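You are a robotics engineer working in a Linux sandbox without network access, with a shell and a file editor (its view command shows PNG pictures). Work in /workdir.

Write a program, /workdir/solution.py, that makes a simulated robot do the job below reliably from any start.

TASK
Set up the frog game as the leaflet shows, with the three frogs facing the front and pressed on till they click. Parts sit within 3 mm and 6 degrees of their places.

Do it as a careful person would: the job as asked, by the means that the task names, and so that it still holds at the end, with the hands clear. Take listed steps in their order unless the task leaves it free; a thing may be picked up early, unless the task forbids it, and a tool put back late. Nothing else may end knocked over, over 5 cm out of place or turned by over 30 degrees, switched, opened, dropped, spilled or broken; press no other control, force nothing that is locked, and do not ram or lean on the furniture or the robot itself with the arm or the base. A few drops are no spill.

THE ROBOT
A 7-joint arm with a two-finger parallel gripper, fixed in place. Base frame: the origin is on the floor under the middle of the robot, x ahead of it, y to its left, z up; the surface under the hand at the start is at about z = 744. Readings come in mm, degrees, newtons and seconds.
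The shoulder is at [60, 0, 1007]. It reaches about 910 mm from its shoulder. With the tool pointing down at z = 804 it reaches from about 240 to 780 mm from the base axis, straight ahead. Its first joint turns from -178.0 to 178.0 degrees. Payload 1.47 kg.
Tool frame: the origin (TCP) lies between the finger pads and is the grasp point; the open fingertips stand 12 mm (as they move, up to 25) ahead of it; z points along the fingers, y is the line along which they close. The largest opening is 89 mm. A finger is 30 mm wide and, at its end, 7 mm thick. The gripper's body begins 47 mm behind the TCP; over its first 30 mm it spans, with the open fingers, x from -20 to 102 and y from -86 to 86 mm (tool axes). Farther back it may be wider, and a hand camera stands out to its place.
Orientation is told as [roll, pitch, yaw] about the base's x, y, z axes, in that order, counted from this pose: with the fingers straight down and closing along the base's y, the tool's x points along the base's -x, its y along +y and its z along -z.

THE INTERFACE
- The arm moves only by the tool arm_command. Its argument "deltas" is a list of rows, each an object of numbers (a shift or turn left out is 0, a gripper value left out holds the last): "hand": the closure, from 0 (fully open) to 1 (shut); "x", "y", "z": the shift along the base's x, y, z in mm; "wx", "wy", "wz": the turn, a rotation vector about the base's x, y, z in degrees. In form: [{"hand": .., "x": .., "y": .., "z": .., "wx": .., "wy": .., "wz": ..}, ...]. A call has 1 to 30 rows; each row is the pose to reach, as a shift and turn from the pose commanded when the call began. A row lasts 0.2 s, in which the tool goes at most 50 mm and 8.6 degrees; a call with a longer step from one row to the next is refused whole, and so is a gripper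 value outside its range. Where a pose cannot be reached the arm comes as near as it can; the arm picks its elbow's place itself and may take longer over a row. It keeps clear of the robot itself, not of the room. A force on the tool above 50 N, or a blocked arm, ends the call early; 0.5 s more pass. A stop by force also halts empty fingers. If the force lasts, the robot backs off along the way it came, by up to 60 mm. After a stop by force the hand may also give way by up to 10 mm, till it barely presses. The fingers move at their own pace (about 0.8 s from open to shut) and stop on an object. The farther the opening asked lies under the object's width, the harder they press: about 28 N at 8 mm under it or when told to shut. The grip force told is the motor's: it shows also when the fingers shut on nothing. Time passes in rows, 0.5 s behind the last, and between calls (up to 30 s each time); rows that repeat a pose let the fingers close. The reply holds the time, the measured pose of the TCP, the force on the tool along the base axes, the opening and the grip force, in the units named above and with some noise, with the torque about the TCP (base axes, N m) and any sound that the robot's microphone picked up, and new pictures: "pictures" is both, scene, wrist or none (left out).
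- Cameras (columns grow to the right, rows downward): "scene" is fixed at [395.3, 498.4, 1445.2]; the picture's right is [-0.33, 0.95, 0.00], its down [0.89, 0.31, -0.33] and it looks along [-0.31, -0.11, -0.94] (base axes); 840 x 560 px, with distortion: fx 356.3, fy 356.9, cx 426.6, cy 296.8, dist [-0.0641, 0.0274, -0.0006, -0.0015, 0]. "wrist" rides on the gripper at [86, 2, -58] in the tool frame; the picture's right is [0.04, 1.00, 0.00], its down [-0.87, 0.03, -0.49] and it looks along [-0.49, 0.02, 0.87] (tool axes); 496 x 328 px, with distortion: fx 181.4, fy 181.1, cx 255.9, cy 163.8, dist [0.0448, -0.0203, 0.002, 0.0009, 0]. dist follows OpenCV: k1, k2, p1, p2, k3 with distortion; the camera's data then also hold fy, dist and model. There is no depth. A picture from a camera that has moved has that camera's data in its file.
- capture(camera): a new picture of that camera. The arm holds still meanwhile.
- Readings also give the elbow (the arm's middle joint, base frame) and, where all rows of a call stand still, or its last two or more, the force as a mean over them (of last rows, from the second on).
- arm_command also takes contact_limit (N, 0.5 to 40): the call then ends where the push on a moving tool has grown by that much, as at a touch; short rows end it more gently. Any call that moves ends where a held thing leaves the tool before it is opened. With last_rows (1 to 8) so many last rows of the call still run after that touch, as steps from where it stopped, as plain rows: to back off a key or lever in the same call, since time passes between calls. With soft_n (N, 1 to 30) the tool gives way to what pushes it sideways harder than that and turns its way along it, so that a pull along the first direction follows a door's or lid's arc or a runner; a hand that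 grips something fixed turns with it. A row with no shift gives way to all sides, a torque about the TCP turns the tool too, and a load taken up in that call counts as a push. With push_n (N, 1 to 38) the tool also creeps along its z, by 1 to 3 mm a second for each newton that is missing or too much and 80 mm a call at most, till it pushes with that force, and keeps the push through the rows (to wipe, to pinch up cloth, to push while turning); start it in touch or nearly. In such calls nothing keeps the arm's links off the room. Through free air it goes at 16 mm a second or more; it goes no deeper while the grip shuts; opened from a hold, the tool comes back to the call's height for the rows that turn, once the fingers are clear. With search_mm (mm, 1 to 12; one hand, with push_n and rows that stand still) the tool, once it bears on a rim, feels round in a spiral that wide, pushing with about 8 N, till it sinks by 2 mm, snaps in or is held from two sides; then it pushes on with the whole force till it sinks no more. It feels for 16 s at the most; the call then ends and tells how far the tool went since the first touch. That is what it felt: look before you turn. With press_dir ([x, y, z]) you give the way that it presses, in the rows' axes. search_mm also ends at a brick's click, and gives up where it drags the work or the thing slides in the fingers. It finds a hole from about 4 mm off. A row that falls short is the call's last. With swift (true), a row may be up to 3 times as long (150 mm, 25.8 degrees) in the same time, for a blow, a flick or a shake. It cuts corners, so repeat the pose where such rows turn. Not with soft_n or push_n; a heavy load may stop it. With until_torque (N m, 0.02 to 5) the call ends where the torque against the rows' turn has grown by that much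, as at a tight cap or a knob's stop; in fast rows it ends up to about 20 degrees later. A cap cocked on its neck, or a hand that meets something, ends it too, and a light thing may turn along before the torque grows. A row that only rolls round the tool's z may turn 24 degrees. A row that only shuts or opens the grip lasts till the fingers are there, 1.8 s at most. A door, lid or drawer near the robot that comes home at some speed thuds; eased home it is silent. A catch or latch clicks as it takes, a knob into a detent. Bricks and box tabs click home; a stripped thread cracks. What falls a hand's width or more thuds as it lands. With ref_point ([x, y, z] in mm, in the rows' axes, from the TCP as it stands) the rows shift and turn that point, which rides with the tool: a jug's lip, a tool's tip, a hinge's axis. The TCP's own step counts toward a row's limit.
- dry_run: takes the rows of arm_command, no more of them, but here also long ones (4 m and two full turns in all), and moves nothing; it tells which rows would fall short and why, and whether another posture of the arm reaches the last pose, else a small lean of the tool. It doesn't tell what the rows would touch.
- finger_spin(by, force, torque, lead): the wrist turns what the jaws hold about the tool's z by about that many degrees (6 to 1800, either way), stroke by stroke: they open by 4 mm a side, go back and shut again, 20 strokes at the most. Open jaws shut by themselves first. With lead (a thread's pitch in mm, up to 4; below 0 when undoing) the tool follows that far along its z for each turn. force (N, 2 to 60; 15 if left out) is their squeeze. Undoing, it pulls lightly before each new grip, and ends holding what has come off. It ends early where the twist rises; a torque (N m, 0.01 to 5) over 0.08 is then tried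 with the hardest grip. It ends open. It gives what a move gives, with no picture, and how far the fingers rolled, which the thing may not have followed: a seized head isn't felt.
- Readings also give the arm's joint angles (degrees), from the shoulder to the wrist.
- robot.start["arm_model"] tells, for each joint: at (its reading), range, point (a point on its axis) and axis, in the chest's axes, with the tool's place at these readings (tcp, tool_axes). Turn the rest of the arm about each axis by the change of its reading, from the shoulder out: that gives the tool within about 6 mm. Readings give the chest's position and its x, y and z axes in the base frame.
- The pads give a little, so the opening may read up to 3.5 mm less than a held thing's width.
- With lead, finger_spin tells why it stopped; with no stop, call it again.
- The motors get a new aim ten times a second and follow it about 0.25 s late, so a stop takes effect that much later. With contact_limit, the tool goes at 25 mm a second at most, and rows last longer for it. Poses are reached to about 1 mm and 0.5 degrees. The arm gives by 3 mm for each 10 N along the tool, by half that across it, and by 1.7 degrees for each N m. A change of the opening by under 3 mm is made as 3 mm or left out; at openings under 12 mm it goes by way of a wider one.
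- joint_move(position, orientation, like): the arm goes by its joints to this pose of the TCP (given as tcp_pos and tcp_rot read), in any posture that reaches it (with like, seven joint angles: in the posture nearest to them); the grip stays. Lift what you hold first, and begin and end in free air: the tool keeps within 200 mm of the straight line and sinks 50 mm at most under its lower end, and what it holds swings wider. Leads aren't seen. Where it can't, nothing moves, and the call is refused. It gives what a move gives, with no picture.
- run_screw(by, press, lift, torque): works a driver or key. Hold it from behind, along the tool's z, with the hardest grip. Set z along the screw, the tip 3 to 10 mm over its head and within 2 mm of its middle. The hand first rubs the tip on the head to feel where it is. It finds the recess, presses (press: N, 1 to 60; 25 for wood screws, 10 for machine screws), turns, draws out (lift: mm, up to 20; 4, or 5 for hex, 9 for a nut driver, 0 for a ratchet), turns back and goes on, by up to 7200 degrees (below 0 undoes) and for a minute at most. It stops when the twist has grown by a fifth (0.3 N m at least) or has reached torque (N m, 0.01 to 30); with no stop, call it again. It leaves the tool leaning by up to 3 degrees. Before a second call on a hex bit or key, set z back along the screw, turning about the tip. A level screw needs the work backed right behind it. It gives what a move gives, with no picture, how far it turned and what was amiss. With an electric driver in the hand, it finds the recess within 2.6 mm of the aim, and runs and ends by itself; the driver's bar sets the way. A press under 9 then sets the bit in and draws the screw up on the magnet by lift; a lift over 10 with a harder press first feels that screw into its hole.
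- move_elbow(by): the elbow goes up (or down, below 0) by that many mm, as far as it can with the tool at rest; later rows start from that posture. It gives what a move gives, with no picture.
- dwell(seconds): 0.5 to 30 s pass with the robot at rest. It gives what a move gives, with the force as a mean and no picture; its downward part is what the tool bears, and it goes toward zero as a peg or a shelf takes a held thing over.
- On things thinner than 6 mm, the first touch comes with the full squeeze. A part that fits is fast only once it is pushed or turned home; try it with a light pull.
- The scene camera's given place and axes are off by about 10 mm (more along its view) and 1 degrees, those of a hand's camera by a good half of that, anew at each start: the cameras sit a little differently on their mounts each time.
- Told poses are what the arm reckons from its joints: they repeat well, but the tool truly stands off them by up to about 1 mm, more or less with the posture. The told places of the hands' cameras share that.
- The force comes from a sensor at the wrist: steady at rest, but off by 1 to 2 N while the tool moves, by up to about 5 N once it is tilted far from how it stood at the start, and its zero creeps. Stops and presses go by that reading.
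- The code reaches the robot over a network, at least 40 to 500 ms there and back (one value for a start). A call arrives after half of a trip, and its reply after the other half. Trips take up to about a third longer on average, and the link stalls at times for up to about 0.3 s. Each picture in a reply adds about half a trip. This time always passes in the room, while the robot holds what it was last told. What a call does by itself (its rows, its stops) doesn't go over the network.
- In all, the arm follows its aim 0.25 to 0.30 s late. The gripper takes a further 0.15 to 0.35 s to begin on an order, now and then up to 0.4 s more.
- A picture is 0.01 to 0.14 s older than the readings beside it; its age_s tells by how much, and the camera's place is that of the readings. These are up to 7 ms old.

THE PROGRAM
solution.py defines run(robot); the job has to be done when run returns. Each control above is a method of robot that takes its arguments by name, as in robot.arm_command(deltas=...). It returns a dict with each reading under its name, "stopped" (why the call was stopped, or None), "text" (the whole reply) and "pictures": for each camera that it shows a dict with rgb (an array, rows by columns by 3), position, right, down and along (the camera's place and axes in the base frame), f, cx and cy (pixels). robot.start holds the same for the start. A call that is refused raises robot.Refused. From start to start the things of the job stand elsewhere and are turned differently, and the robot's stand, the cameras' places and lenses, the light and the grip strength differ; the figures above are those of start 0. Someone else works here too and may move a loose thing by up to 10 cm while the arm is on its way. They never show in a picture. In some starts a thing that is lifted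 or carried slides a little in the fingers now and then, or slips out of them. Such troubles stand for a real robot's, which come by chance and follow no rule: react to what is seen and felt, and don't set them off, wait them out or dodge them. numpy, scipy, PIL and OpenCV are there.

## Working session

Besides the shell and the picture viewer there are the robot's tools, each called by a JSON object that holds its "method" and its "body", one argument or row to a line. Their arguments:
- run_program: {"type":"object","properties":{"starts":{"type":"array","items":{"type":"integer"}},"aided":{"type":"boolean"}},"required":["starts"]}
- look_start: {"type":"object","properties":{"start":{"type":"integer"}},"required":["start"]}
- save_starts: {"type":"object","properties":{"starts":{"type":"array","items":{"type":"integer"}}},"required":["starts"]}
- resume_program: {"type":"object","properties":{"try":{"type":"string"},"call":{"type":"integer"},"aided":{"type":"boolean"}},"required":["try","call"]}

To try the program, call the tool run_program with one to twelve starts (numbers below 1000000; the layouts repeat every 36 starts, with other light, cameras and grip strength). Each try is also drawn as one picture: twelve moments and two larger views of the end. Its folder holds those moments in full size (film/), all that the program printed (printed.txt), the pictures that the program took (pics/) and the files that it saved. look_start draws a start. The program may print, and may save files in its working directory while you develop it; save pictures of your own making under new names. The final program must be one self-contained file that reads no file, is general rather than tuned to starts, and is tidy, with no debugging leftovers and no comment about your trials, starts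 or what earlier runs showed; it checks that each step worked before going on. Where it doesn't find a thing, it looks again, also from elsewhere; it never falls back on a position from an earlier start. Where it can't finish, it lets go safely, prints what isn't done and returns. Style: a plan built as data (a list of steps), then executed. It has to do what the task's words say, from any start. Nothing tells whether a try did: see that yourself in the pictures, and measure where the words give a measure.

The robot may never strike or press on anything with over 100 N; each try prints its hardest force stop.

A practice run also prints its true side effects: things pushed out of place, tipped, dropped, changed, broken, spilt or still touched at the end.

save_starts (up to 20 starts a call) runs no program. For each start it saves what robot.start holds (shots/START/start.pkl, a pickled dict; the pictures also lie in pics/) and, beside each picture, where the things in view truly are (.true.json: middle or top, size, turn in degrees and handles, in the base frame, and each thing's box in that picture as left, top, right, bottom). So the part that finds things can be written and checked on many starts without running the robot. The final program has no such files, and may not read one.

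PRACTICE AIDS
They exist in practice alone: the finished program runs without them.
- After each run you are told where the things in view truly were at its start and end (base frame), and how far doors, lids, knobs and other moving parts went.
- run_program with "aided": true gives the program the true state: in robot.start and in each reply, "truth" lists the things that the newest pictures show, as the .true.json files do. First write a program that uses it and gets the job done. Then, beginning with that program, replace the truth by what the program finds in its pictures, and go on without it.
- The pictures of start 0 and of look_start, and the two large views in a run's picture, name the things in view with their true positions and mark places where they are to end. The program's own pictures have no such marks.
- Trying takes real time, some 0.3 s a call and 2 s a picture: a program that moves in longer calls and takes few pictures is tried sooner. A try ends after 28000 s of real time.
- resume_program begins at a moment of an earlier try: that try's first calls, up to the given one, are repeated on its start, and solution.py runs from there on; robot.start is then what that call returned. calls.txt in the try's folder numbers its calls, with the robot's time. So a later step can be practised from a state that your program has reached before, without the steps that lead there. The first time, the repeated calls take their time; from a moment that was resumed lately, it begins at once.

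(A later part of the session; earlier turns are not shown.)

{"method": "run_program", "body": {
  "starts": [108,109,111,113,114,115,116,119,120,129,135,142],
  "aided": true
}}

```text
start 108: the program ran to its end; ended at 1315 s after 573 calls; force stops 0; side effects: none; picture: runs/018_start108/film.png
truly, at the start (base frame, mm): yellow back board middle [42.0, 652.0, 813.0], turned -144.0 degrees; blue side board middle [10.0, 698.0, 793.0], turned 36.0 degrees; blue side board middle [-24.0, 744.0, 793.0], turned 36.0 degrees; red paddle wheel middle [449.0, 122.0, 757.0], turned -60.0 degrees; white arch middle [383.0, 251.0, 780.0], turned 139.0 degrees; white arch middle [414.0, 286.0, 780.0], turned 139.0 degrees; gold throwing ring middle [276.0, 291.0, 748.0], turned -178.0 degrees; gold throwing ring middle [311.0, 193.0, 748.0], turned -132.0 degrees; silver throwing ring middle [488.0, 163.0, 748.0], turned -66.0 degrees; silver throwing ring middle [629.0, 490.0, 748.0], turned -150.0 degrees; large gold frog middle [433.0, 384.0, 766.0], turned -85.0 degrees; small green frog middle [506.0, 306.0, 767.0], turned -90.0 degrees; small green frog middle [573.0, 206.0, 761.0], turned -142.0 degrees; arch holder middle [399.0, 269.0, 753.0], turned -41.0 degrees; frog game base middle [229.0, 504.0, 796.0], turned -47.0 degrees
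truly, at the end (base frame, mm): yellow back board middle [301.0, 573.0, 862.0], turned -47.0 degrees; blue side board middle [139.0, 617.0, 842.0], turned 43.0 degrees; blue side board middle [335.0, 408.0, 842.0], turned 43.0 degrees; red paddle wheel middle [199.0, 478.0, 838.0], turned 133.0 degrees; white arch middle [160.0, 541.0, 829.0], turned -47.0 degrees; white arch middle [261.0, 434.0, 829.0], turned -47.0 degrees; gold throwing ring middle [86.0, 522.0, 827.0], turned -45.0 degrees; gold throwing ring middle [86.0, 522.0, 817.0], turned -79.0 degrees; silver throwing ring middle [236.0, 362.0, 817.0], turned -34.0 degrees; silver throwing ring middle [236.0, 362.0, 827.0], turned -104.0 degrees; large gold frog middle [262.0, 535.0, 843.0], turned -47.0 degrees; small green frog middle [210.0, 597.0, 836.0], turned -47.0 degrees; small green frog middle [320.0, 480.0, 836.0], turned -47.0 degrees; frog game base middle [229.0, 504.0, 796.0], turned -47.0 degrees; arch holder middle [399.0, 269.0, 753.0], turned -41.0 degrees
green frog on the right: it slipped out of the fingers
gold frog in the middle: it slipped out of the fingers
The game is set up.

start 109: the program ran to its end; ended at 956 s after 426 calls; force stops 0; side effects: none; picture: runs/018_start109/film.png
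truly, at the start (base frame, mm): yellow back board middle [139.0, 611.0, 814.0], turned -135.0 degrees; blue side board middle [102.0, 650.0, 796.0], turned 45.0 degrees; blue side board middle [64.0, 689.0, 796.0], turned 45.0 degrees; red paddle wheel middle [336.0, 192.0, 762.0], turned -175.0 degrees; white arch middle [498.0, 155.0, 783.0], turned 147.0 degrees; white arch middle [522.0, 192.0, 783.0], turned 147.0 degrees; gold throwing ring middle [250.0, 271.0, 754.0], turned -119.0 degrees; gold throwing ring middle [415.0, 148.0, 754.0], turned 166.0 degrees; silver throwing ring middle [643.0, 144.0, 754.0], turned 80.0 degrees; silver throwing ring middle [709.0, 244.0, 754.0], turned 88.0 degrees; large gold frog middle [578.0, 366.0, 778.0], turned 143.0 degrees; small green frog middle [557.0, 302.0, 771.0], turned 124.0 degrees; small green frog middle [604.0, 236.0, 765.0], turned -29.0 degrees; frog game base middle [314.0, 431.0, 798.0], turned -38.0 degrees; slotted board holder middle [101.0, 649.0, 758.0], turned -45.0 degrees; leaflet middle [506.0, 663.0, 886.0], turned -47.0 degrees
truly, at the end (base frame, mm): yellow back board middle [372.0, 505.0, 861.0], turned -38.0 degrees; blue side board middle [427.0, 355.0, 842.0], turned 52.0 degrees; blue side board middle [214.0, 523.0, 842.0], turned 52.0 degrees; red paddle wheel middle [291.0, 401.0, 838.0], turned -38.0 degrees; white arch middle [245.0, 455.0, 830.0], turned -38.0 degrees; white arch middle [354.0, 369.0, 830.0], turned 142.0 degrees; gold throwing ring middle [179.0, 425.0, 828.0], turned 108.0 degrees; gold throwing ring middle [178.0, 426.0, 819.0], turned -156.0 degrees; silver throwing ring middle [341.0, 297.0, 828.0], turned 122.0 degrees; silver throwing ring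 middle [341.0, 297.0, 819.0], turned 123.0 degrees; large gold frog middle [340.0, 464.0, 843.0], turned -38.0 degrees; small green frog middle [283.0, 514.0, 837.0], turned -38.0 degrees; small green frog middle [403.0, 420.0, 837.0], turned -39.0 degrees; frog game base middle [314.0, 430.0, 798.0], turned -38.0 degrees; arch holder middle [510.0, 173.0, 758.0], turned -33.0 degrees
lower gold ring on the left post: it slipped out of the fingers
The game is set up.

start 111: the program ran to its end; ended at 1107 s after 445 calls; force stops 0; side effects: none; picture: runs/018_start111/film.png
truly, at the start (base frame, mm): yellow back board middle [202.0, 576.0, 816.0], turned -140.0 degrees; blue side board middle [168.0, 620.0, 796.0], turned 40.0 degrees; blue side board middle [132.0, 663.0, 796.0], turned 40.0 degrees; red paddle wheel middle [307.0, 311.0, 761.0], turned 31.0 degrees; white arch middle [563.0, 212.0, 783.0], turned 142.0 degrees; white arch middle [592.0, 249.0, 783.0], turned 142.0 degrees; gold throwing ring middle [475.0, 103.0, 752.0], turned 105.0 degrees; gold throwing ring middle [213.0, 407.0, 752.0], turned 140.0 degrees; silver throwing ring middle [566.0, 69.0, 752.0], turned -76.0 degrees; silver throwing ring middle [578.0, 325.0, 752.0], turned -30.0 degrees; large gold frog middle [667.0, 409.0, 778.0], turned -68.0 degrees; small green frog middle [728.0, 269.0, 764.0], turned -129.0 degrees; small green frog middle [597.0, 124.0, 764.0], turned 37.0 degrees; arch holder middle [577.0, 230.0, 757.0], turned -38.0 degrees; frog game base middle [407.0, 448.0, 799.0], turned -46.0 degrees
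truly, at the end (base frame, mm): yellow back board middle [477.0, 515.0, 864.0], turned -46.0 degrees; blue side board middle [511.0, 353.0, 844.0], turned 43.0 degrees; blue side board middle [316.0, 556.0, 844.0], turned 44.0 degrees; red paddle wheel middle [378.0, 419.0, 840.0], turned -46.0 degrees; white arch middle [338.0, 482.0, 831.0], turned -46.0 degrees; white arch middle [438.0, 378.0, 831.0], turned -47.0 degrees; gold throwing ring middle [266.0, 462.0, 820.0], turned 146.0 degrees; gold throwing ring middle [264.0, 462.0, 830.0], turned -11.0 degrees; silver throwing ring middle [415.0, 306.0, 820.0], turned -45.0 degrees; silver throwing ring middle [415.0, 305.0, 830.0], turned 74.0 degrees; large gold frog middle [438.0, 477.0, 845.0], turned -45.0 degrees; small green frog middle [386.0, 538.0, 839.0], turned -46.0 degrees; small green frog middle [496.0, 423.0, 839.0], turned -46.0 degrees; frog game base middle [405.0, 447.0, 799.0], turned -46.0 degrees; slotted board holder middle [166.0, 619.0, 757.0], turned -50.0 degrees
gold frog in the middle: the hand was held up (stopped in row 1: the force on the tool changed by as much as was asked)
The game is set up.

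start 113: the program ran to its end; ended at 504 s after 208 calls; force stops 0; side effects: none; picture: runs/018_start113/film.png
truly, at the start (base frame, mm): yellow back board middle [219.0, 572.0, 798.0], turned -166.0 degrees; blue side board middle [208.0, 626.0, 779.0], turned 13.0 degrees; blue side board middle [195.0, 680.0, 779.0], turned 14.0 degrees; red paddle wheel middle [564.0, 480.0, 744.0], turned 122.0 degrees; white arch middle [494.0, 109.0, 766.0], turned 105.0 degrees; white arch middle [538.0, 121.0, 766.0], turned 105.0 degrees; gold throwing ring middle [550.0, 28.0, 736.0], turned 90.0 degrees; gold throwing ring middle [374.0, 236.0, 736.0], turned -144.0 degrees; silver throwing ring middle [895.0, 155.0, 736.0], turned -96.0 degrees; silver throwing ring middle [396.0, 194.0, 736.0], turned 22.0 degrees; large gold frog middle [631.0, 226.0, 753.0], turned -113.0 degrees; small green frog middle [674.0, 171.0, 754.0], turned -60.0 degrees; small green frog middle [747.0, 87.0, 747.0], turned -157.0 degrees; frog game base middle [439.0, 406.0, 782.0], turned -51.0 degrees; arch holder middle [516.0, 115.0, 740.0], turned -75.0 degrees
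truly, at the end (base frame, mm): yellow back board middle [219.0, 572.0, 798.0], turned -166.0 degrees; blue side board middle [208.0, 626.0, 779.0], turned 13.0 degrees; blue side board middle [195.0, 680.0, 779.0], turned 14.0 degrees; red paddle wheel middle [564.0, 480.0, 744.0], turned 122.0 degrees; white arch middle [494.0, 109.0, 766.0], turned 105.0 degrees; white arch middle [538.0, 121.0, 766.0], turned 105.0 degrees; gold throwing ring middle [374.0, 236.0, 736.0], turned -144.0 degrees; silver throwing ring middle [895.0, 155.0, 736.0], turned -96.0 degrees; silver throwing ring middle [396.0, 194.0, 736.0], turned 22.0 degrees; large gold frog middle [473.0, 433.0, 828.0], turned -51.0 degrees; small green frog middle [427.0, 497.0, 821.0], turned -52.0 degrees; small green frog middle [525.0, 375.0, 821.0], turned -52.0 degrees; frog game base middle [438.0, 405.0, 782.0], turned -51.0 degrees; leaflet middle [632.0, 659.0, 862.0], turned -46.0 degrees; slotted board holder middle [206.0, 626.0, 740.0], turned -76.0 degrees; arch holder middle [516.0, 115.0, 740.0], turned -75.0 degrees
paddle wheel in its cradle: the fingers can't get at the paddle wheel
paddle wheel in its cradle: the fingers can't get at the paddle wheel
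paddle wheel in its cradle: the fingers can't get at the paddle wheel
paddle wheel in its cradle: the fingers can't get at the paddle wheel
paddle wheel in its cradle: the fingers can't get at the paddle wheel
paddle wheel in its cradle: the fingers can't get at the paddle wheel

start 114: the program ran to its end; ended at 955 s after 439 calls; force stops 0; side effects: none; picture: runs/018_start114/film.png
truly, at the start (base frame, mm): yellow back board middle [196.0, 553.0, 797.0], turned -135.0 degrees; blue side board middle [159.0, 593.0, 778.0], turned 45.0 degrees; blue side board middle [121.0, 632.0, 778.0], turned 45.0 degrees; red paddle wheel middle [442.0, 259.0, 744.0], turned -11.0 degrees; white arch middle [615.0, 225.0, 766.0], turned 163.0 degrees; white arch middle [628.0, 268.0, 766.0], turned 163.0 degrees; gold throwing ring middle [789.0, 402.0, 736.0], turned -142.0 degrees; gold throwing ring middle [713.0, 137.0, 736.0], turned -68.0 degrees; silver throwing ring middle [638.0, 98.0, 736.0], turned -141.0 degrees; silver throwing ring middle [461.0, 206.0, 736.0], turned 43.0 degrees; large gold frog middle [685.0, 326.0, 760.0], turned -53.0 degrees; small green frog middle [705.0, 462.0, 747.0], turned 102.0 degrees; small green frog middle [582.0, 380.0, 754.0], turned 23.0 degrees
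truly, at the end (base frame, mm): yellow back board middle [458.0, 563.0, 844.0], turned 149.0 degrees; blue side board middle [531.0, 419.0, 825.0], turned 58.0 degrees; blue side board middle [297.0, 562.0, 825.0], turned 59.0 degrees; red paddle wheel middle [389.0, 449.0, 821.0], turned -31.0 degrees; white arch middle [336.0, 498.0, 812.0], turned -31.0 degrees; white arch middle [457.0, 425.0, 812.0], turned 149.0 degrees; gold throwing ring middle [274.0, 460.0, 811.0], turned -153.0 degrees; silver throwing ring middle [453.0, 352.0, 801.0], turned -111.0 degrees; silver throwing ring middle [452.0, 351.0, 811.0], turned 63.0 degrees; large gold frog middle [431.0, 518.0, 826.0], turned -31.0 degrees; small green frog middle [499.0, 482.0, 819.0], turned -31.0 degrees; small green frog middle [368.0, 562.0, 819.0], turned -31.0 degrees; frog game base middle [409.0, 481.0, 781.0], turned -31.0 degrees; slotted board holder middle [158.0, 592.0, 740.0], turned -45.0 degrees
The game is set up.

start 115: the program ran to its end; ended at 1150 s after 525 calls; force stops 0; side effects: none; picture: runs/018_start115/film.png
truly, at the start (base frame, mm): yellow back board middle [118.0, 710.0, 804.0], turned -140.0 degrees; blue side board middle [82.0, 755.0, 784.0], turned 40.0 degrees; blue side board middle [45.0, 799.0, 784.0], turned 40.0 degrees; red paddle wheel middle [314.0, 267.0, 748.0], turned -143.0 degrees; white arch middle [401.0, 190.0, 771.0], turned 119.0 degrees; white arch middle [443.0, 213.0, 771.0], turned 119.0 degrees; gold throwing ring middle [132.0, 453.0, 739.0], turned 44.0 degrees; gold throwing ring middle [494.0, 61.0, 739.0], turned 154.0 degrees; silver throwing ring middle [649.0, 467.0, 739.0], turned 26.0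 degrees; silver throwing ring middle [385.0, 322.0, 739.0], turned 110.0 degrees; large gold frog middle [504.0, 394.0, 756.0], turned -111.0 degrees; small green frog middle [598.0, 287.0, 751.0], turned 130.0 degrees; small green frog middle [694.0, 162.0, 751.0], turned 1.0 degrees; frog game base middle [285.0, 520.0, 787.0], turned -66.0 degrees; arch holder middle [422.0, 201.0, 744.0], turned -61.0 degrees
truly, at the end (base frame, mm): yellow back board middle [378.0, 560.0, 854.0], turned -66.0 degrees; blue side board middle [238.0, 656.0, 834.0], turned 24.0 degrees; blue side board middle [355.0, 391.0, 834.0], turned 24.0 degrees; red paddle wheel middle [249.0, 504.0, 829.0], turned -66.0 degrees; white arch middle [233.0, 577.0, 821.0], turned -66.0 degrees; white arch middle [293.0, 441.0, 821.0], turned 114.0 degrees; gold throwing ring middle [156.0, 584.0, 819.0], turned -67.0 degrees; gold throwing ring middle [156.0, 584.0, 809.0], turned -135.0 degrees; silver throwing ring middle [246.0, 381.0, 819.0], turned -175.0 degrees; silver throwing ring middle [245.0, 379.0, 809.0], turned -137.0 degrees; large gold frog middle [327.0, 537.0, 835.0], turned -66.0 degrees; small green frog middle [299.0, 614.0, 828.0], turned -67.0 degrees; small green frog middle [364.0, 465.0, 828.0], turned -67.0 degrees; frog game base middle [285.0, 519.0, 787.0], turned -66.0 degrees
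The game is set up.

start 116: the program ran to its end; ended at 1248 s after 516 calls; force stops 0; side effects: rana back is still touched; picture: runs/018_start116/film.png
truly, at the start (base frame, mm): yellow back board middle [215.0, 582.0, 805.0], turned -141.0 degrees; blue side board middle [180.0, 628.0, 785.0], turned 39.0 degrees; blue side board middle [144.0, 673.0, 785.0], turned 39.0 degrees; red paddle wheel middle [320.0, 320.0, 749.0], turned 119.0 degrees; white arch middle [591.0, 90.0, 771.0], turned 145.0 degrees; white arch middle [618.0, 129.0, 771.0], turned 145.0 degrees; gold throwing ring middle [509.0, 188.0, 740.0], turned -27.0 degrees; gold throwing ring middle [661.0, 223.0, 740.0], turned -136.0 degrees; silver throwing ring middle [819.0, 282.0, 740.0], turned -9.0 degrees; silver throwing ring middle [632.0, 478.0, 740.0], turned 60.0 degrees; large gold frog middle [621.0, 306.0, 766.0], turned -12.0 degrees; small green frog middle [766.0, 334.0, 752.0], turned 40.0 degrees; small green frog middle [741.0, 211.0, 752.0], turned -22.0 degrees; frog game base middle [428.0, 447.0, 787.0], turned -45.0 degrees; slotted board holder middle [179.0, 627.0, 745.0], turned -51.0 degrees
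truly, at the end (base frame, mm): yellow back board middle [208.0, 572.0, 845.0], turned -144.0 degrees; blue side board middle [175.0, 620.0, 785.0], turned 36.0 degrees; blue side board middle [143.0, 667.0, 785.0], turned 36.0 degrees; red paddle wheel middle [401.0, 417.0, 830.0], turned -44.0 degrees; white arch middle [463.0, 376.0, 821.0], turned 136.0 degrees; white arch middle [357.0, 480.0, 821.0], turned -45.0 degrees; gold throwing ring middle [281.0, 457.0, 819.0], turned 60.0 degrees; gold throwing ring middle [283.0, 457.0, 809.0], turned -90.0 degrees; silver throwing ring middle [442.0, 301.0, 819.0], turned 33.0 degrees; silver throwing ring middle [442.0, 300.0, 809.0], turned 101.0 degrees; large gold frog middle [459.0, 478.0, 835.0], turned -44.0 degrees; small green frog middle [521.0, 425.0, 828.0], turned -44.0 degrees; small green frog middle [404.0, 539.0, 828.0], turned -45.0 degrees; slotted board holder middle [174.0, 619.0, 745.0], turned -54.0 degrees; frog game base middle [427.0, 446.0, 787.0], turned -44.0 degrees
gold frog in the middle: the hand was held up (stopped in row 1: the force on the tool changed by as much as was asked)
back board: there is no clear way
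back board: there is no clear way
back board: there is no clear way
back board: there is no clear way
back board: there is no clear way

start 119: the program ran to its end; ended at 1026 s after 461 calls; force stops 0; side effects: none; picture: runs/018_start119/film.png
truly, at the start (base frame, mm): yellow back board middle [157.0, 727.0, 802.0], turned -136.0 degrees; blue side board middle [120.0, 768.0, 783.0], turned 44.0 degrees; blue side board middle [81.0, 807.0, 783.0], turned 44.0 degrees; red paddle wheel middle [515.0, 114.0, 748.0], turned 6.0 degrees; white arch middle [488.0, 247.0, 770.0], turned 136.0 degrees; white arch middle [520.0, 280.0, 770.0], turned 136.0 degrees; gold throwing ring middle [358.0, 275.0, 739.0], turned -86.0 degrees; gold throwing ring middle [578.0, 489.0, 739.0], turned -163.0 degrees; silver throwing ring middle [220.0, 333.0, 739.0], turned -129.0 degrees; silver throwing ring middle [391.0, 622.0, 739.0], turned -60.0 degrees; large gold frog middle [638.0, 394.0, 764.0], turned -74.0 degrees; small green frog middle [536.0, 436.0, 758.0], turned -28.0 degrees; small green frog middle [619.0, 251.0, 751.0], turned -120.0 degrees; frog game base middle [301.0, 493.0, 785.0], turned -46.0 degrees; arch holder middle [504.0, 263.0, 744.0], turned -44.0 degrees
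truly, at the end (base frame, mm): yellow back board middle [370.0, 560.0, 849.0], turned -46.0 degrees; blue side board middle [211.0, 600.0, 830.0], turned 44.0 degrees; blue side board middle [406.0, 401.0, 830.0], turned 44.0 degrees; red paddle wheel middle [273.0, 465.0, 826.0], turned 134.0 degrees; white arch middle [234.0, 527.0, 817.0], turned -45.0 degrees; white arch middle [333.0, 425.0, 817.0], turned -45.0 degrees; gold throwing ring middle [162.0, 505.0, 816.0], turned 34.0 degrees; gold throwing ring middle [162.0, 505.0, 806.0], turned -100.0 degrees; silver throwing ring middle [312.0, 353.0, 816.0], turned 95.0 degrees; silver throwing ring middle [312.0, 353.0, 806.0], turned -31.0 degrees; large gold frog middle [332.0, 523.0, 831.0], turned -45.0 degrees; small green frog middle [280.0, 582.0, 824.0], turned -47.0 degrees; small green frog middle [390.0, 470.0, 824.0], turned -46.0 degrees; frog game base middle [301.0, 492.0, 785.0], turned -46.0 degrees
The game is set up.

start 120: the program ran to its end; ended at 1201 s after 489 calls; force stops 0; side effects: none; picture: runs/018_start120/film.png
truly, at the start (base frame, mm): yellow back board middle [469.0, 140.0, 803.0], turned 164.0 degrees; blue side board middle [487.0, 194.0, 784.0], turned -16.0 degrees; blue side board middle [503.0, 249.0, 784.0], turned -16.0 degrees; red paddle wheel middle [392.0, -347.0, 748.0], turned 169.0 degrees; white arch middle [302.0, -504.0, 770.0], turned 73.0 degrees; white arch middle [347.0, -517.0, 770.0], turned 73.0 degrees; gold throwing ring middle [325.0, -633.0, 739.0], turned 177.0 degrees; gold throwing ring middle [278.0, -112.0, 739.0], turned 97.0 degrees; silver throwing ring middle [652.0, -124.0, 739.0], turned 134.0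 degrees; silver throwing ring middle [602.0, -499.0, 739.0], turned 27.0 degrees; large gold frog middle [511.0, -447.0, 757.0], turned -149.0 degrees; small green frog middle [510.0, -539.0, 751.0], turned -7.0 degrees; small green frog middle [426.0, -502.0, 751.0], turned 16.0 degrees; frog game base middle [474.0, -147.0, 786.0], turned -112.0 degrees
truly, at the end (base frame, mm): yellow back board middle [567.0, -185.0, 853.0], turned -112.0 degrees; blue side board middle [431.0, -285.0, 833.0], turned -22.0 degrees; blue side board middle [539.0, -18.0, 833.0], turned -22.0 degrees; red paddle wheel middle [437.0, -132.0, 829.0], turned -112.0 degrees; white arch middle [423.0, -206.0, 820.0], turned 68.0 degrees; white arch middle [479.0, -69.0, 820.0], turned -112.0 degrees; gold throwing ring middle [430.0, -11.0, 808.0], turned -127.0 degrees; gold throwing ring middle [429.0, -11.0, 818.0], turned -166.0 degrees; silver throwing ring middle [348.0, -215.0, 818.0], turned -174.0 degrees; silver throwing ring middle [348.0, -215.0, 808.0], turned 112.0 degrees; large gold frog middle [516.0, -164.0, 834.0], turned -111.0 degrees; small green frog middle [551.0, -91.0, 827.0], turned -111.0 degrees; small green frog middle [490.0, -241.0, 827.0], turned -112.0 degrees; frog game base middle [474.0, -147.0, 786.0], turned -112.0 degrees; slotted board holder middle [485.0, 195.0, 744.0], turned -106.0 degrees; leaflet middle [805.0, -148.0, 869.0], turned -97.0 degrees
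The game is set up.

start 129: the program ran to its end; ended at 1198 s after 503 calls; force stops 0; side effects: none; picture: runs/018_start129/film.png
truly, at the start (base frame, mm): yellow back board middle [248.0, 574.0, 809.0], turned -116.0 degrees; blue side board middle [197.0, 601.0, 790.0], turned 64.0 degrees; blue side board middle [145.0, 626.0, 790.0], turned 64.0 degrees; red paddle wheel middle [429.0, 139.0, 753.0], turned -56.0 degrees; white arch middle [606.0, 125.0, 776.0], turned 125.0 degrees; white arch middle [645.0, 153.0, 776.0], turned 125.0 degrees; gold throwing ring middle [770.0, 78.0, 744.0], turned -172.0 degrees; gold throwing ring middle [234.0, 355.0, 744.0], turned -106.0 degrees; silver throwing ring middle [671.0, -1.0, 744.0], turned 144.0 degrees; silver throwing ring middle [566.0, 55.0, 744.0], turned -169.0 degrees; large gold frog middle [750.0, 258.0, 762.0], turned 30.0 degrees; small green frog middle [604.0, 246.0, 763.0], turned -101.0 degrees; small green frog middle [827.0, 284.0, 756.0], turned 114.0 degrees; arch holder middle [626.0, 139.0, 749.0], turned -55.0 degrees
truly, at the end (base frame, mm): yellow back board middle [526.0, 456.0, 859.0], turned -66.0 degrees; blue side board middle [502.0, 287.0, 839.0], turned 24.0 degrees; blue side board middle [385.0, 553.0, 839.0], turned 24.0 degrees; red paddle wheel middle [397.0, 399.0, 835.0], turned 114.0 degrees; white arch middle [380.0, 473.0, 826.0], turned -66.0 degrees; white arch middle [441.0, 336.0, 826.0], turned -66.0 degrees; gold throwing ring middle [303.0, 480.0, 824.0], turned 157.0 degrees; silver throwing ring middle [392.0, 274.0, 814.0], turned -176.0 degrees; silver throwing ring middle [392.0, 274.0, 824.0], turned -142.0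 degrees; large gold frog middle [475.0, 433.0, 840.0], turned -66.0 degrees; small green frog middle [446.0, 510.0, 833.0], turned -67.0 degrees; small green frog middle [512.0, 361.0, 833.0], turned -67.0 degrees; frog game base middle [433.0, 415.0, 792.0], turned -66.0 degrees; slotted board holder middle [196.0, 599.0, 749.0], turned -26.0 degrees
green frog on the right: the hand was held up (stopped in row 4: the arm was blocked (arm near the robot's body))
The game is set up.

start 135: the program ran to its end; ended at 962 s after 453 calls; force stops 0; side effects: none; picture: runs/018_start135/film.png
truly, at the start (base frame, mm): yellow back board middle [165.0, 596.0, 809.0], turned -134.0 degrees; blue side board middle [125.0, 638.0, 789.0], turned 46.0 degrees; blue side board middle [84.0, 678.0, 789.0], turned 46.0 degrees; red paddle wheel middle [682.0, 315.0, 752.0], turned 96.0 degrees; white arch middle [516.0, 117.0, 775.0], turned 136.0 degrees; white arch middle [549.0, 151.0, 775.0], turned 136.0 degrees; gold throwing ring middle [178.0, 421.0, 743.0], turned -111.0 degrees; gold throwing ring middle [475.0, 201.0, 743.0], turned 91.0 degrees; silver throwing ring middle [487.0, 587.0, 743.0], turned 10.0 degrees; silver throwing ring middle [623.0, 36.0, 743.0], turned 71.0 degrees; large gold frog middle [612.0, 384.0, 769.0], turned -23.0 degrees; small green frog middle [537.0, 276.0, 762.0], turned -76.0 degrees; small green frog middle [618.0, 245.0, 755.0], turned 91.0 degrees; frog game base middle [376.0, 465.0, 791.0], turned -60.0 degrees; slotted board holder middle [124.0, 637.0, 748.0], turned -44.0 degrees
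truly, at the end (base frame, mm): yellow back board middle [464.0, 516.0, 858.0], turned -60.0 degrees; blue side board middle [460.0, 345.0, 838.0], turned 30.0 degrees; blue side board middle [314.0, 596.0, 838.0], turned 30.0 degrees; red paddle wheel middle [342.0, 445.0, 834.0], turned 120.0 degrees; white arch middle [317.0, 517.0, 825.0], turned -60.0 degrees; white arch middle [393.0, 388.0, 825.0], turned -60.0 degrees; gold throwing ring middle [240.0, 514.0, 823.0], turned 146.0 degrees; gold throwing ring middle [240.0, 515.0, 813.0], turned -147.0 degrees; silver throwing ring middle [351.0, 322.0, 823.0], turned -22.0 degrees; silver throwing ring middle [352.0, 322.0, 813.0], turned 112.0 degrees; large gold frog middle [416.0, 488.0, 839.0], turned -60.0 degrees; small green frog middle [379.0, 561.0, 832.0], turned -60.0 degrees; small green frog middle [461.0, 420.0, 832.0], turned -61.0 degrees; frog game base middle [376.0, 465.0, 791.0], turned -60.0 degrees; arch holder middle [532.0, 134.0, 748.0], turned -44.0 degrees
The game is set up.

start 142: the program ran to its end; ended at 1482 s after 643 calls; force stops 0; side effects: none; picture: runs/018_start142/film.png
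truly, at the start (base frame, mm): yellow back board middle [177.0, 587.0, 813.0], turned -152.0 degrees; blue side board middle [152.0, 639.0, 793.0], turned 28.0 degrees; blue side board middle [125.0, 690.0, 793.0], turned 28.0 degrees; red paddle wheel middle [654.0, 316.0, 757.0], turned 27.0 degrees; white arch middle [493.0, 117.0, 779.0], turned 153.0 degrees; white arch middle [515.0, 159.0, 779.0], turned 153.0 degrees; gold throwing ring middle [491.0, -14.0, 747.0], turned 6.0 degrees; gold throwing ring middle [303.0, 168.0, 747.0], turned -106.0 degrees; silver throwing ring middle [398.0, 104.0, 747.0], turned 133.0 degrees; silver throwing ring middle [215.0, 251.0, 747.0], turned 89.0 degrees; large gold frog middle [555.0, 273.0, 766.0], turned -42.0 degrees; small green frog middle [620.0, 183.0, 760.0], turned -133.0 degrees; small green frog middle [711.0, 211.0, 760.0], turned 87.0 degrees; frog game base middle [329.0, 383.0, 795.0], turned -33.0 degrees; slotted board holder middle [150.0, 638.0, 752.0], turned -62.0 degrees
truly, at the end (base frame, mm): yellow back board middle [385.0, 468.0, 863.0], turned 147.0 degrees; blue side board middle [186.0, 595.0, 766.0], turned 38.0 degrees; blue side board middle [214.0, 472.0, 843.0], turned 57.0 degrees; red paddle wheel middle [307.0, 350.0, 838.0], turned -33.0 degrees; white arch middle [253.0, 403.0, 829.0], turned -33.0 degrees; white arch middle [379.0, 321.0, 829.0], turned 147.0 degrees; gold throwing ring middle [185.0, 364.0, 817.0], turned 72.0 degrees; gold throwing ring middle [185.0, 365.0, 827.0], turned -3.0 degrees; silver throwing ring middle [373.0, 243.0, 817.0], turned 149.0 degrees; silver throwing ring middle [373.0, 243.0, 827.0], turned -66.0 degrees; large gold frog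 middle [354.0, 421.0, 844.0], turned -33.0 degrees; small green frog middle [288.0, 470.0, 837.0], turned -34.0 degrees; small green frog middle [425.0, 381.0, 837.0], turned -33.0 degrees; slotted board holder middle [150.0, 638.0, 752.0], turned -62.0 degrees; frog game base middle [329.0, 383.0, 795.0], turned -33.0 degrees; leaflet middle [527.0, 659.0, 875.0], turned -47.0 degrees
green frog on the left: the green frog has moved
side board on the right: it slipped out of the fingers
side board on the right: the side board is not where it was
side board on the right: the side board is not where it was
side board on the right: the side board is not where it was
side board on the right: the side board is not where it was
```

```bash
cd /workdir
python3 lg.py 018 | grep -v "hunt gold frog\|pick cost\|END real\|== review" | cut -c1-125 | awk '/^#####/{n=0} {n++; if(n<34) print}' | awk '{ if ($2=="==" ) {h=$0} else { if (h!="" && $1!="#####") print h; h=""; print } }'
```

```text
##### 018_start108
[6] NOWAY
[66] == green frog on the right
[95] row 24: the held thing left the tool F [0.1, 0.3, -0.2]
[95] TROUBLE it slipped out of the fingers
[95] let go: off [ 0. 0.1 40.4 0. 0. 0. ] F [ 0.1 0.3 -0.2]
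[101] refit/follow_up green frog [ 0.8 -0.9 0. -0. -0. -0. ] 0.07 <err [ 2.2 18.3] top-9.8 y59.4 t0/25>
[101] hunt green frog [318. 467. 828.] yaw-10 up 0.23
[101] TROUBLE in recover the green frog is not where it was
[132] refit/follow_up green frog [-0.2 -0.3 0.1 -0. -0. 0. ] 0.21 <err [0. 2.8] top-8.8 y0.4 t0/25>
[132] hunt green frog [322. 463. 829.] yaw-109 up 0.29
[135] refit/pick green frog [ 1.4 -1.8 0. 0. 0. -0.3] 0.23 <err [1.6 1.8] top-8.7 y-3.6 t0/25>
[141] fit/check_hold 1 [-0.8 0.1 -1.1 -0. 0.2 0. ] 0.19 <err [2.9 3.8] top-9.6 y-1.8 t0/22>
[141] HOLD False [0. 0. 0. 0. 0. 0.] <err [2.9 3.8] top-9.6 y-1.8 t0/22>
[147] refit/follow_up green frog [-0.3 -0.3 -0. -0. 0. -0.2] 0.21 <err [-4.3 -5.6] top0.3 y-1.2 t0/0>
[147] hunt green frog [611. 91. 760.] yaw-119 up 0.91 <err [-1.2 0.8] top0.5 y0.1 t0/0>
[177] == gold frog in the middle
[191] fit/check_hold 1 [-1. 0.6 0.5 -0. 0. 1.7] 0.83 <err [0.1 2.2] top0.5 y0.0 t91/90>
[197] refit/follow_up gold frog [-0. -1.6 2.1 0.3 -0.1 -0.1] 0.32 <err [0.6 3.2] top-2.4 y0.0 t91/99>
[200] refit/pick gold frog [-0.1 0.6 -0.4 0.6 0.1 -0.1] 0.61 <err [-0.9 4.1] top2.4 y0.0 t102/99>
[206] fit/check_hold 1 [-0. 0.1 1.2 0. -0. 0.3] 0.70 <err [-2. 2.4] top-0.2 y0.0 t91/90>
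[212] refit/follow_up gold frog [ 0. -1.9 2.6 0.5 -0. -0.1] 0.26 <err [-0.2 4.9] top-2.4 y0.0 t91/99>
[215] refit/pick gold frog [ 0. 0.3 -0.1 0.4 0.1 -0. ] 0.65 <err [-1.2 4.2] top2.3 y0.0 t102/99>
[220] 7 row 1: the held thing left the tool F [0.4, 0.3, -0.2]
[220] TROUBLE it slipped out of the fingers
[220] let go: off [79.9 0. -1.5 0. 0. 0. ] F [ 0.4 0.3 -0.2]
[226] refit/follow_up gold frog [ 0. 0.5 0.1 -0.1 -0. 0. ] 0.02 <err [-91.7 117.1] top-10.7 y0.0 t91/99>
[230] refit/follow_up gold frog [ 0.1 1.4 0.1 -0.4 0.1 0.2] 0.55 <err [ 2.3 -1.1] top2.0 y0.0 t102/99>
[234] refit/follow_up gold frog [0.2 0.2 0.3 0.3 0.1 0.1] 0.61 <err [ 1.9 -0.9] top1.8 y0.0 t101/99>
[243] fit/check_hold 1 [ 1. -0.4 0.6 0. 0.1 0.6] 0.84 <err [ 5.7 -5.1] top-1.5 y0.0 t91/89>
[275] fit/check_hold 1 [ 0. 0.9 -2.4 1. 0. 0. ] 0.77 <err [-0.4 -0.4] top4.1 y0.1 t0/1>
[275] HOLD True [ 0. 1.3 -2.4 1. 0. 0. ] <err [0.3 0.2] top1.4 y0.1 t1/1>
[278] let go: off [ 0.3 0.7 3.6 0.1 0.1 -0.2] F [ 1.5 1.3 -1.9]
##### 018_start109
[151] == paddle wheel in its cradle
[176] LEVEL [23]
[184] LEVEL [81]
[192] LEVEL [99]
[200] == arch on the left
[215] 4 row 9: touch F [-0.1, 0.3, 0.6]
[226] == arch on the right
[240] 4 row 10: touch F [-0.1, 0.7, 0.8]
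[249] == lower gold ring on the left post
[259] 9 row 2: the held thing left the tool F [-0.6, 0.5, 0.3]
[259] TROUBLE it slipped out of the fingers
[259] let go: off [-0. 0. 10.2 0. 0. 0. ] F [-0.6 0.5 0.3]
[265] refit/follow_up gold ring [ 0.1 1. 0. -0. 0. -0. ] 0.11 <err [-0.8 0. ] top10.5 y0.0 t0/0>
[265] hunt gold ring [418. 146. 754.] yaw1 up 0.75 <err [0.7 0.1] top0.2 y0.0 t0/0>
[323] == upper silver ring on the right post
[338] SEARCH [-2.4, -0.8, -2.7] F [4.8, 2.0, 5.6]
[338] let go: off [-1.1 1.3 -2.6 -0.3 -0.5 -1.7] F [4.8 2. 5.6]
[344] == back board
[359] 4 row 9: touch F [-0.1, 0.8, 0.1]
[367] == side board on the left
[383] 4 row 10: touch F [-0.2, 1.0, 0.6]
[395] == side board on the right
[410] 4 row 10: touch F [-0.5, 1.2, 1.0]
[426] wheel tilt [89]
##### 018_start111
[6] NOWAY
[83] == green frog on the right
[97] fit/check_hold 1 [-0.1 -0.4 0.1 0. 0. 0.1] 0.91 <err [-0.5 -2.3] top0.4 y0.0 t91/90>
[147] == gold frog in the middle
[161] HOLD True [-0.1 1.2 0.2 15.9 -0. -0. ] <err [-3.7 -4. ] top-6.1 y-0.2 t16/0>
[163] fit/check_hold 1 [-0.2 -1.2 -0.1 0.5 -0. -0. ] 0.53 <err [-6. -5.8] top-5.4 y-0.3 t0/16>
[166] SEARCH [-1.2, -2.5, -1.5] F [3.2, 0.7, 8.3]
[168] 9 row 1: touch F [0.0, 0.5, -2.6]
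[168] TROUBLE the hand was held up (stopped in row 1: the force on the tool changed by as much as was asked)
[168] NOWAY
[169] 4 row 1: touch F [-0.2, 0.5, -2.5]
[175] refit/follow_up gold frog [ 0. -1. -0. -0. -0. 0.2] 0.29 <err [ 0.3 -0.8] top5.4 y-1.1 t1/0>
[178] refit/pick gold frog [-0.3 -1.8 0. -0. -0. -0. ] 0.42 <err [-1.2 -1.8] top5.5 y-1.1 t1/0>
[183] fit/check_hold 1 [-0.1 -3.1 1.1 0.2 -0. -0. ] 0.32 <err [-0.5 -0.5] top5.8 y-0.2 t0/0>
[183] HOLD True [ 0.3 1. -5. 0.3 -0. 0. ] <err [ 0.3 -0.2] top0.7 y-0.2 t0/0>
[226] == arch on the left
[241] 4 row 10: touch F [-0.3, 0.5, 0.4]
[249] == arch on the right
[264] 4 row 10: touch F [-0.4, 0.8, 0.5]
[269] SEARCH [-0.2, -0.8, -0.7] F [4.9, 1.5, 5.6]
[269] let go: off [-0.9 -0.9 -0.9 -1.2 -0.6 -1.9] F [4.9 1.5 5.6]
[315] == upper gold ring on the left post
[332] SEARCH [-1.7, 0.2, -3.1] F [1.7, -0.7, 8.5]
[332] let go: off [ 0.1 1. -3.6 -0.2 -0.5 1. ] F [ 1.7 -0.7 8.5]
[362] == back board
[377] 4 row 10: touch F [-0.9, 1.1, 0.3]
[386] == side board on the left
[401] 4 row 10: touch F [-0.7, 0.1, 0.7]
[410] == side board on the right
[426] 4 row 10: touch F [-0.2, 0.4, 0.3]
[431] SEARCH [0.0, -0.2, -1.8] F [7.9, 2.8, 4.8]
##### 018_start113
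[6] NOWAY
[34] == green frog on the left
[38] hunt green frog [676. 172. 746.] yaw-60 up 0.61 <err [0.9 0.1] top0.4 y-0.1 t0/0>
[68] == green frog on the right
[72] hunt green frog [754. 91. 748.] yaw-155 up[ 1. 0. -0.] 0.52 <err [0. 0.1] top0.1 y0.0 t91/90>
[89] hunt green frog [679. -93. 746.] yaw-91 up 0.53 <err [ 0.3 -0.5] top0.4 y-0.6 t0/0>
[173] == paddle wheel in its cradle
[178] TROUBLE the fingers can't get at the paddle wheel
[183] TROUBLE the fingers can't get at the paddle wheel
[188] TROUBLE the fingers can't get at the paddle wheel
[193] TROUBLE the fingers can't get at the paddle wheel
[198] TROUBLE the fingers can't get at the paddle wheel
[203] TROUBLE the fingers can't get at the paddle wheel
[208] TROUBLE the fingers can't get at the paddle wheel
[208] ABORT
##### 018_start114
[10] NOWAY
[69] == green frog on the right
[73] hunt green frog [709. 454. 748.] yaw103 up[ 1. 0. -0.] 0.61 <err [ 1.2 -0.9] top0.9 y0.0 t91/90>
[169] == paddle wheel in its cradle
[196] LEVEL [10]
[204] LEVEL [1]
[212] LEVEL [11]
[220] LEVEL [10]
[225] == arch on the left
[239] 4 row 10: touch F [0.9, 1.1, 0.4]
[249] == arch on the right
[263] 4 row 10: touch F [1.3, 1.1, -0.3]
[356] == back board
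[371] 4 row 10: touch F [1.6, 1.0, 0.2]
[379] == side board on the left
[394] 4 row 10: touch F [1.3, 0.7, 0.2]
[404] == side board on the right
[421] 4 row 10: touch F [1.1, 0.5, 0.2]
[425] SEARCH [0.6, -0.3, -1.9] F [5.6, 7.8, 4.6]
[425] let go: off [ 0.1 -0.1 -2.1 0.2 1.4 -1.1] F [5.6 7.8 4.6]
[439] wheel tilt [9]
##### 018_start115
[6] NOWAY
[33] == green frog on the left
[46] fit/check_hold 1 [ 0.7 -0.2 0.2 0. 0. -0. ] 0.83 <err [-4.6 -6.4] top-0.5 y0.0 t91/90>
[98] == green frog on the right
[111] fit/check_hold 1 [-0.3 0.9 0.6 -0. 0. -0.3] 0.89 <err [1.6 4.8] top-0.0 y0.0 t91/90>
[161] == gold frog in the middle
[166] refit/follow_up gold frog [ 0.1 0.6 0.3 -0.4 0. 0.1] 0.60 <err [2.9 2.3] top2.3 y0.0 t102/99>
[169] refit/pick gold frog [-0. 0.7 -0.2 -0.4 0. 0.1] 0.49 <err [2.6 2.8] top2.4 y0.0 t102/99>
[175] fit/check_hold 1 [ 0.5 0.9 0.6 -0. 0. 0.6] 0.80 <err [-0.3 2.3] top-0.8 y0.0 t91/90>
[181] refit/follow_up gold frog [-0. -1.2 2.2 0.8 -0. -0. ] 0.36 <err [0.1 3.5] top-2.1 y0.0 t91/99>
[184] refit/pick gold frog [-0. 0.7 -0.2 0.1 0.1 -0. ] 0.65 <err [-0.5 4.9] top2.7 y0.0 t103/99>
[190] fit/check_hold 1 [-1.4 -1.1 0.6 -0. -0. 0.6] 0.62 <err [-2.7 0.9] top-0.8 y0.0 t91/90>
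[191] let go: off [ 5.4 0.4 0.5 0.2 -0.3 0.1] F [ 0.4 0. -1.9]
[196] refit/follow_up gold frog [-0.1 -4. 1.9 0.7 -0. -0. ] 0.47 <err [-0.6 2.2] top-2.1 y0.0 t91/96>
[244] == paddle wheel in its cradle
[273] LEVEL [3]
[282] LEVEL [10]
[291] LEVEL [5]
[300] LEVEL [11]
[306] == arch on the left
[321] 4 row 10: touch F [0.2, -0.3, 0.8]
[329] == arch on the right
[343] 4 row 10: touch F [0.3, -0.4, 0.2]
[438] == back board
[442] refit/follow_up back board [ 0.4 -2.2 -0. -0. -0.1 -1. ] 0.37 <err [-4.7 3.4] top0.6 y-1.3 t0/0>
[442] hunt back board [112. 718. 808.] yaw41 up 0.24 | back board [-23. 642. 739.] yaw12 up[ 0. -1. -0.] 0.00
[445] refit/pick back board [-0. 2.9 -0. 0.1 -0. 1.7] 0.37 <err [-6.5 5.6] top0.6 y0.4 t0/0>
[453] 4 row 11: touch F [0.6, -0.5, -0.3]
[465] == side board on the left
[470] refit/follow_up side board [ 0.2 1.5 0. 0.1 0. -1.2] 0.27 <err [-6. 5.2] top1.0 y0.9 t0/0>
[470] hunt side board [ 83. 771. 783.] yaw40 up 0.22 | side board [120. 726. 783.] yaw41 up 0.09
[473] refit/pick side board [-0.2 0.5 0. -0. -0. -0.6] 0.34 <err [-6.6 5.6] top1.0 y0.3 t0/0>
##### 018_start116
[6] NOWAY
[33] == green frog on the left
[84] fit/track_base 2 [ 0.8 -1.6 0. -0. -0.1 0.2] 0.98 <err [ 2. -0.6] top-35.9 y0.4 t0/0>
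[95] == green frog on the right
[146] refit/follow_up green frog [-0.4 0.7 0.2 -0. 0. -0. ] 0.71 <err [ 2. -0.3] top-1.8 y-0.6 t0/0>
[159] == gold frog in the middle
[167] refit/pick gold frog [-0.1 -1. -0.1 -0.1 0. 0.2] 0.67 <err [ 0.8 -2. ] top-0.1 y0.0 t0/0>
[174] HOLD True [ 0.4 0.7 0.8 16. -0. -0. ] <err [-3.1 -3.7] top-6.3 y0.4 t16/1>
[177] fit/check_hold 1 [ 0.3 -0.1 -0.2 -0.3 0. 0. ] 0.65 <err [-5. -6.3] top-5.2 y-0.5 t0/16>
[177] fit/track_base 1 [ 0. 0.1 0.1 0. -0. -0.1] 0.98 <err [ 2.1 -0.5] top-36.1 y0.3 t0/0>
[187] fit/check_hold 1 [ 0.3 -1.6 0.6 -0.3 0. -0. ] 0.59 <err [-5.3 -5.9] top-5.2 y0.4 t0/16>
[187] fit/track_base 1 [-0. -0. 0.1 0. -0. -0.1] 0.98 <err [ 2. -0.6] top-36.1 y0.3 t0/0>
[190] SEARCH [-0.4, 0.4, -1.5] F [3.3, -5.5, 4.5]
[192] 9 row 1: touch F [1.6, 2.4, -4.2]
[192] TROUBLE the hand was held up (stopped in row 1: the force on the tool changed by as much as was asked)
[195] fit/check_hold 1 [ 0.2 -2. 1.9 -0. -0. 0. ] 0.60 <err [-0.6 -7.5] top-7.0 y-0.2 t0/14>
[195] HOLD True [ 0.2 -2. 1.9 -0. -0. 0. ] <err [-0.8 -9.5] top-5.1 y-0.2 t0/14>
[196] let go: off [-0.3 -0.3 7.1 -0.2 0.1 0. ] F [-0.3 0.3 -2.8]
[202] refit/follow_up gold frog [ 0.4 2.6 -0.1 -0.1 -0. -0.2] 0.67 <err [ 2.1 -0.5] top-0.2 y-0.4 t0/0>
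[211] HOLD True [ 0.1 -4. 1.2 -0.4 -0. 0. ] <err [-2.5 -2.5] top1.8 y0.5 t0/0>
[215] let go: off [-1.8 -4.4 3.1 0.3 -0.5 -0. ] F [ 0.5 0.1 -1.7]
[235] == paddle wheel in its cradle
[250] fit/track_base 1 [-0. 0.7 0.1 0. -0. -0.2] 0.98 <err [ 2.5 -0. ] top-36.1 y0.2 t0/0>
[257] fit/track_base 2 [-0.4 0.7 0.1 0. -0.1 -0.1] 0.99 <err [2.3 0.2] top-36.0 y0.3 t0/0>
[260] == arch on the left
[273] HOLD True [-0.8 -0.6 2.4 0. -0.2 -0. ] <err [0.9 0.7] top1.4 y0.2 t0/0>
[275] 4 row 9: touch F [-0.2, 0.5, 0.0]
[276] FEEL -1.5
[286] fit/track_base 2 [-0.4 0.7 0. 0. -0.1 -0.1] 0.95 <err [2.2 0.2] top-36.0 y0.3 t0/0>
[286] == arch on the right
[301] 4 row 10: touch F [-0.1, 0.4, 0.0]
##### 018_start119
[6] NOWAY
[164] == paddle wheel in its cradle
[187] LEVEL [5]
[195] LEVEL [5]
[203] LEVEL [10]
[211] LEVEL [3]
[216] == arch on the left
[232] 4 row 10: touch F [0.9, -0.7, 0.6]
[243] == arch on the right
[258] 4 row 10: touch F [0.6, -0.8, 0.1]
[355] == back board
[368] fit/check_hold 1 [-0. -0.2 -1. 0.1 -0.4 -0.1] 1.00 <err [0.9 0.2] top5.2 y-0.5 t0/1>
[370] 4 row 8: touch F [1.1, -1.0, 0.0]
[371] FEEL -6.4
[380] == side board on the left
[396] 4 row 9: touch F [1.2, -0.6, 0.4]
[408] == side board on the right
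[423] 4 row 11: touch F [0.4, -0.5, 0.1]
[444] 4 row 10: touch F [1.3, -0.1, 0.0]
[461] wheel tilt [10]
##### 018_start120
[35] == green frog on the left
[42] refit/pick green frog [ 0. -0.7 -0.5 0.5 0. -0. ] 0.80 <err [-1.8 1.2] top-0.3 y0.0 t91/90>
[49] fit/check_hold 1 [ 0.1 -1. 0.3 0. 0. -0.1] 0.90 <err [ 1.9 -8.1] top-0.9 y0.0 t91/90>
[98] == green frog on the right
[112] fit/check_hold 1 [-0.5 0.4 0.2 0. 0.6 0.1] 0.86 <err [-3.9 -4.9] top0.7 y0.0 t91/90>
[210] == paddle wheel in its cradle
[234] LEVEL [9]
[243] LEVEL [7]
[252] LEVEL [6]
[261] LEVEL [9]
[267] == arch on the left
[282] 4 row 9: touch F [-0.1, 0.0, 0.2]
[291] == arch on the right
[306] 4 row 10: touch F [-0.2, -0.1, 0.4]
[398] == back board
[413] 4 row 9: touch F [0.4, 0.0, -0.2]
[422] == side board on the left
[439] 4 row 10: touch F [-0.4, -0.5, 0.2]
[443] SEARCH [0.9, 2.8, -0.9] F [-4.4, -7.0, 6.2]
[443] let go: off [ 1.8 1.5 -1. -2.4 -0.2 -0.2] F [-4.4 -7. 6.2]
[449] == side board on the right
[467] 4 row 9: touch F [0.3, -0.3, -0.2]
[474] SEARCH [0.5, 1.2, -1.1] F [2.5, -3.7, 4.4]
[489] wheel tilt [9]
##### 018_start129
[7] NOWAY
[36] == green frog on the left
[40] hunt green frog [606. 245. 754.] yaw-101 up 0.50 <err [ 0.7 -0.6] top-0.1 y0.2 t0/0> | green frog [319. 504. 826.] yaw86
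[48] fit/track_base 1 [ 0.3 -0.4 0. 0. -0. 0.1] 0.99 <err [ 2.1 -0.2] top-36.4 y-0.2 t0/0>
[55] fit/track_base 2 [ 0.1 -0.1 -0.1 0. -0.1 0. ] 0.97 <err [2.3 0.1] top-36.3 y-0.3 t0/0>
[67] == green frog on the right
[72] refit/follow_up green frog [ 0. -0.6 0.2 0.2 -0. -0. ] 0.46 <err [ 2.5 -1.7] top-1.0 y0.0 t91/90>
[72] hunt green frog [834. 276. 756.] yaw126 up[ 1. 0. -0.] 0.51 <err [ 2.1 -1.7] top-0.7 y0.0 t91/90>
[75] refit/pick green frog [-0. -1.1 -0.8 -0.4 -0. 0. ] 0.55 <err [ 1.4 -2.8] top-0.7 y0.0 t91/90>
[81] fit/check_hold 1 [-0.3 -1.5 0.7 -0. -0. -0.2] 0.78 <err [8.7 5.4] top-1.0 y0.0 t91/90>
[87] refit/follow_up green frog [-0.1 -0.9 -0.2 -0.4 -0. -0. ] 0.66 <err [2.4 0.3] top-1.0 y0.0 t91/90>
[95] row 4: the arm was blocked (arm near the robot's body) F [-0.9, -1.5, -3.2]
[95] TROUBLE the hand was held up (stopped in row 4: the arm was blocked (arm near the robot's body))
[99] fit/check_hold 1 [ 0.2 0. -0.5 0. 0.8 0.1] 0.85 <err [2.5 5.4] top-0.6 y0.0 t91/90>
[116] fit/check_hold 1 [ 0.3 -0.1 -0.1 0. 0.6 0.1] 0.87 <err [ 2.3 -0.1] top-1.0 y0.0 t0/1>
[156] == gold frog in the middle
[171] fit/check_hold 1 [ 0.4 0.3 -0.7 0. -0.2 0. ] 0.82 <err [6.5 2.1] top-1.5 y0.0 t91/91>
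[204] SEARCH [-1.3, -0.2, 0.1] F [5.7, -7.5, 5.9]
[204] let go: off [-0.4 -1.3 1.5 0.3 -0.6 0.3] F [ 5.7 -7.5 5.9]
[210] refit/follow_up gold frog [-0.3 -0.5 0.1 0. 0. 0.3] 0.39 <err [ 1.7 -0.4] top-1.9 y0.0 t0/0>
[224] == paddle wheel in its cradle
[244] refit/follow_up paddle wheel [ 0.7 0.2 -0.1 -12.7 -0. 0.2] 0.62 <err [ 2.4 -0.3] top-0.1 y-0.1 t13/12>
[247] refit/level paddle wheel [-0.7 -0.4 -0.1 11.7 0. 0.1] 0.72 <err [ 2.2 -0.3] top-0.3 y-0.2 t12/8>
[247] LEVEL [8]
[257] LEVEL [9]
[267] LEVEL [9]
[277] refit/level paddle wheel [ 0.1 -0. 0. 20.2 -0.1 -0.3] 0.56 <err [2.8 0.1] top-0.1 y-0.6 t20/13>
[277] LEVEL [13]
[283] == arch on the left
[287] refit/follow_up arch [-0. 0.5 -0.2 0. 0. 0.5] 0.76 <err [ 1.7 -1.5] top-0.2 y0.6 t0/0>
[298] 4 row 10: touch F [-0.3, 0.1, 0.9]
##### 018_start135
[6] NOWAY
[66] == green frog on the right
[79] fit/check_hold 1 [ 0.6 -0.2 -0. -0. -0. -0.1] 0.95 <err [-0.3 -2. ] top-0.5 y0.0 t91/91>
[180] == paddle wheel in its cradle
[206] LEVEL [9]
[215] LEVEL [7]
[224] LEVEL [12]
[233] LEVEL [9]
[239] == arch on the left
[254] 4 row 10: touch F [0.2, -0.1, 0.8]
[265] == arch on the right
[279] 4 row 10: touch F [0.0, 0.1, 1.4]
[369] == back board
[384] 4 row 10: touch F [-0.2, 0.5, 1.2]
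[392] == side board on the left
[408] 4 row 10: touch F [-0.5, 0.3, 1.6]
[412] SEARCH [-0.1, 0.1, -0.9] F [4.5, 8.1, 3.6]
[412] let go: off [ 1.2 -0.4 -0.8 -0.5 -0.1 -0.2] F [4.5 8.1 3.6]
[418] == side board on the right
[433] 4 row 10: touch F [-0.7, -0.3, 1.1]
[453] wheel tilt [9]
##### 018_start142
[35] == green frog on the left
[42] refit/pick green frog [ 0. -0.1 -0.1 -0. -0. 0. ] 0.02 <err [-9.5 96. ] top-0.3 y0.0 t91/90>
[42] TROUBLE the green frog has moved
[56] fit/check_hold 1 [ 0.1 1.4 0.8 -0. 0. -0.2] 0.72 <err [-3.8 4.6] top-0.3 y0.0 t91/91>
[106] == green frog on the right
[110] refit/follow_up green frog [-0. -0.1 0. -0. -0. 0. ] 0.01 <err [-9.5 96.1] top-0.3 y0.0 t91/90>
[110] hunt green frog [710. 103. 759.] yaw35 up[ 1. 0. -0.] 0.71 <err [ 0. -0.7] top-0.3 y0.0 t91/90>
[123] fit/check_hold 1 [ 0.3 -0.3 -0.1 0. 0. -0.1] 0.93 <err [-2.9 -0.3] top-0.6 y0.0 t91/91>
[218] == paddle wheel in its cradle
[244] LEVEL [9]
[253] LEVEL [9]
[262] LEVEL [9]
[271] LEVEL [9]
[277] == arch on the left
[292] fit/check_hold 1 [-0.5 -0.7 0.7 0. 0.1 -0. ] 0.96 <err [-1.6 0.8] top8.1 y0.3 t0/4>
[294] 4 row 5: touch F [0.1, 0.1, 0.1]
[295] FEEL -11.6
[298] let go: off [ 3.1 -0.2 -0.9 -0.1 -0.7 -0. ] F [0. 0.1 0. ]
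[303] == arch on the right
[317] 4 row 10: touch F [-0.2, 0.2, -0.2]
[328] == lower gold ring on the left post
[341] HOLD True [-2. -0.3 -4.6 -0. 0.2 0. ] <err [-0.1 -2. ] top-2.0 y0.0 t0/0>
[410] == back board
[424] 4 row 10: touch F [0.2, 0.8, -0.7]
[434] == side board on the left
[450] 4 row 10: touch F [-0.4, -0.4, 0.0]
[456] SEARCH [-0.5, 0.9, -1.3] F [-4.9, -10.0, 9.6]
[456] let go: off [ 1.7 0. -1.3 -1. -0. 0.9] F [ -4.9 -10. 9.6]
[462] == side board on the right
[473] row 5: the held thing left the tool thud F [-0.3, 0.3, -0.9]
[473] TROUBLE it slipped out of the fingers
```

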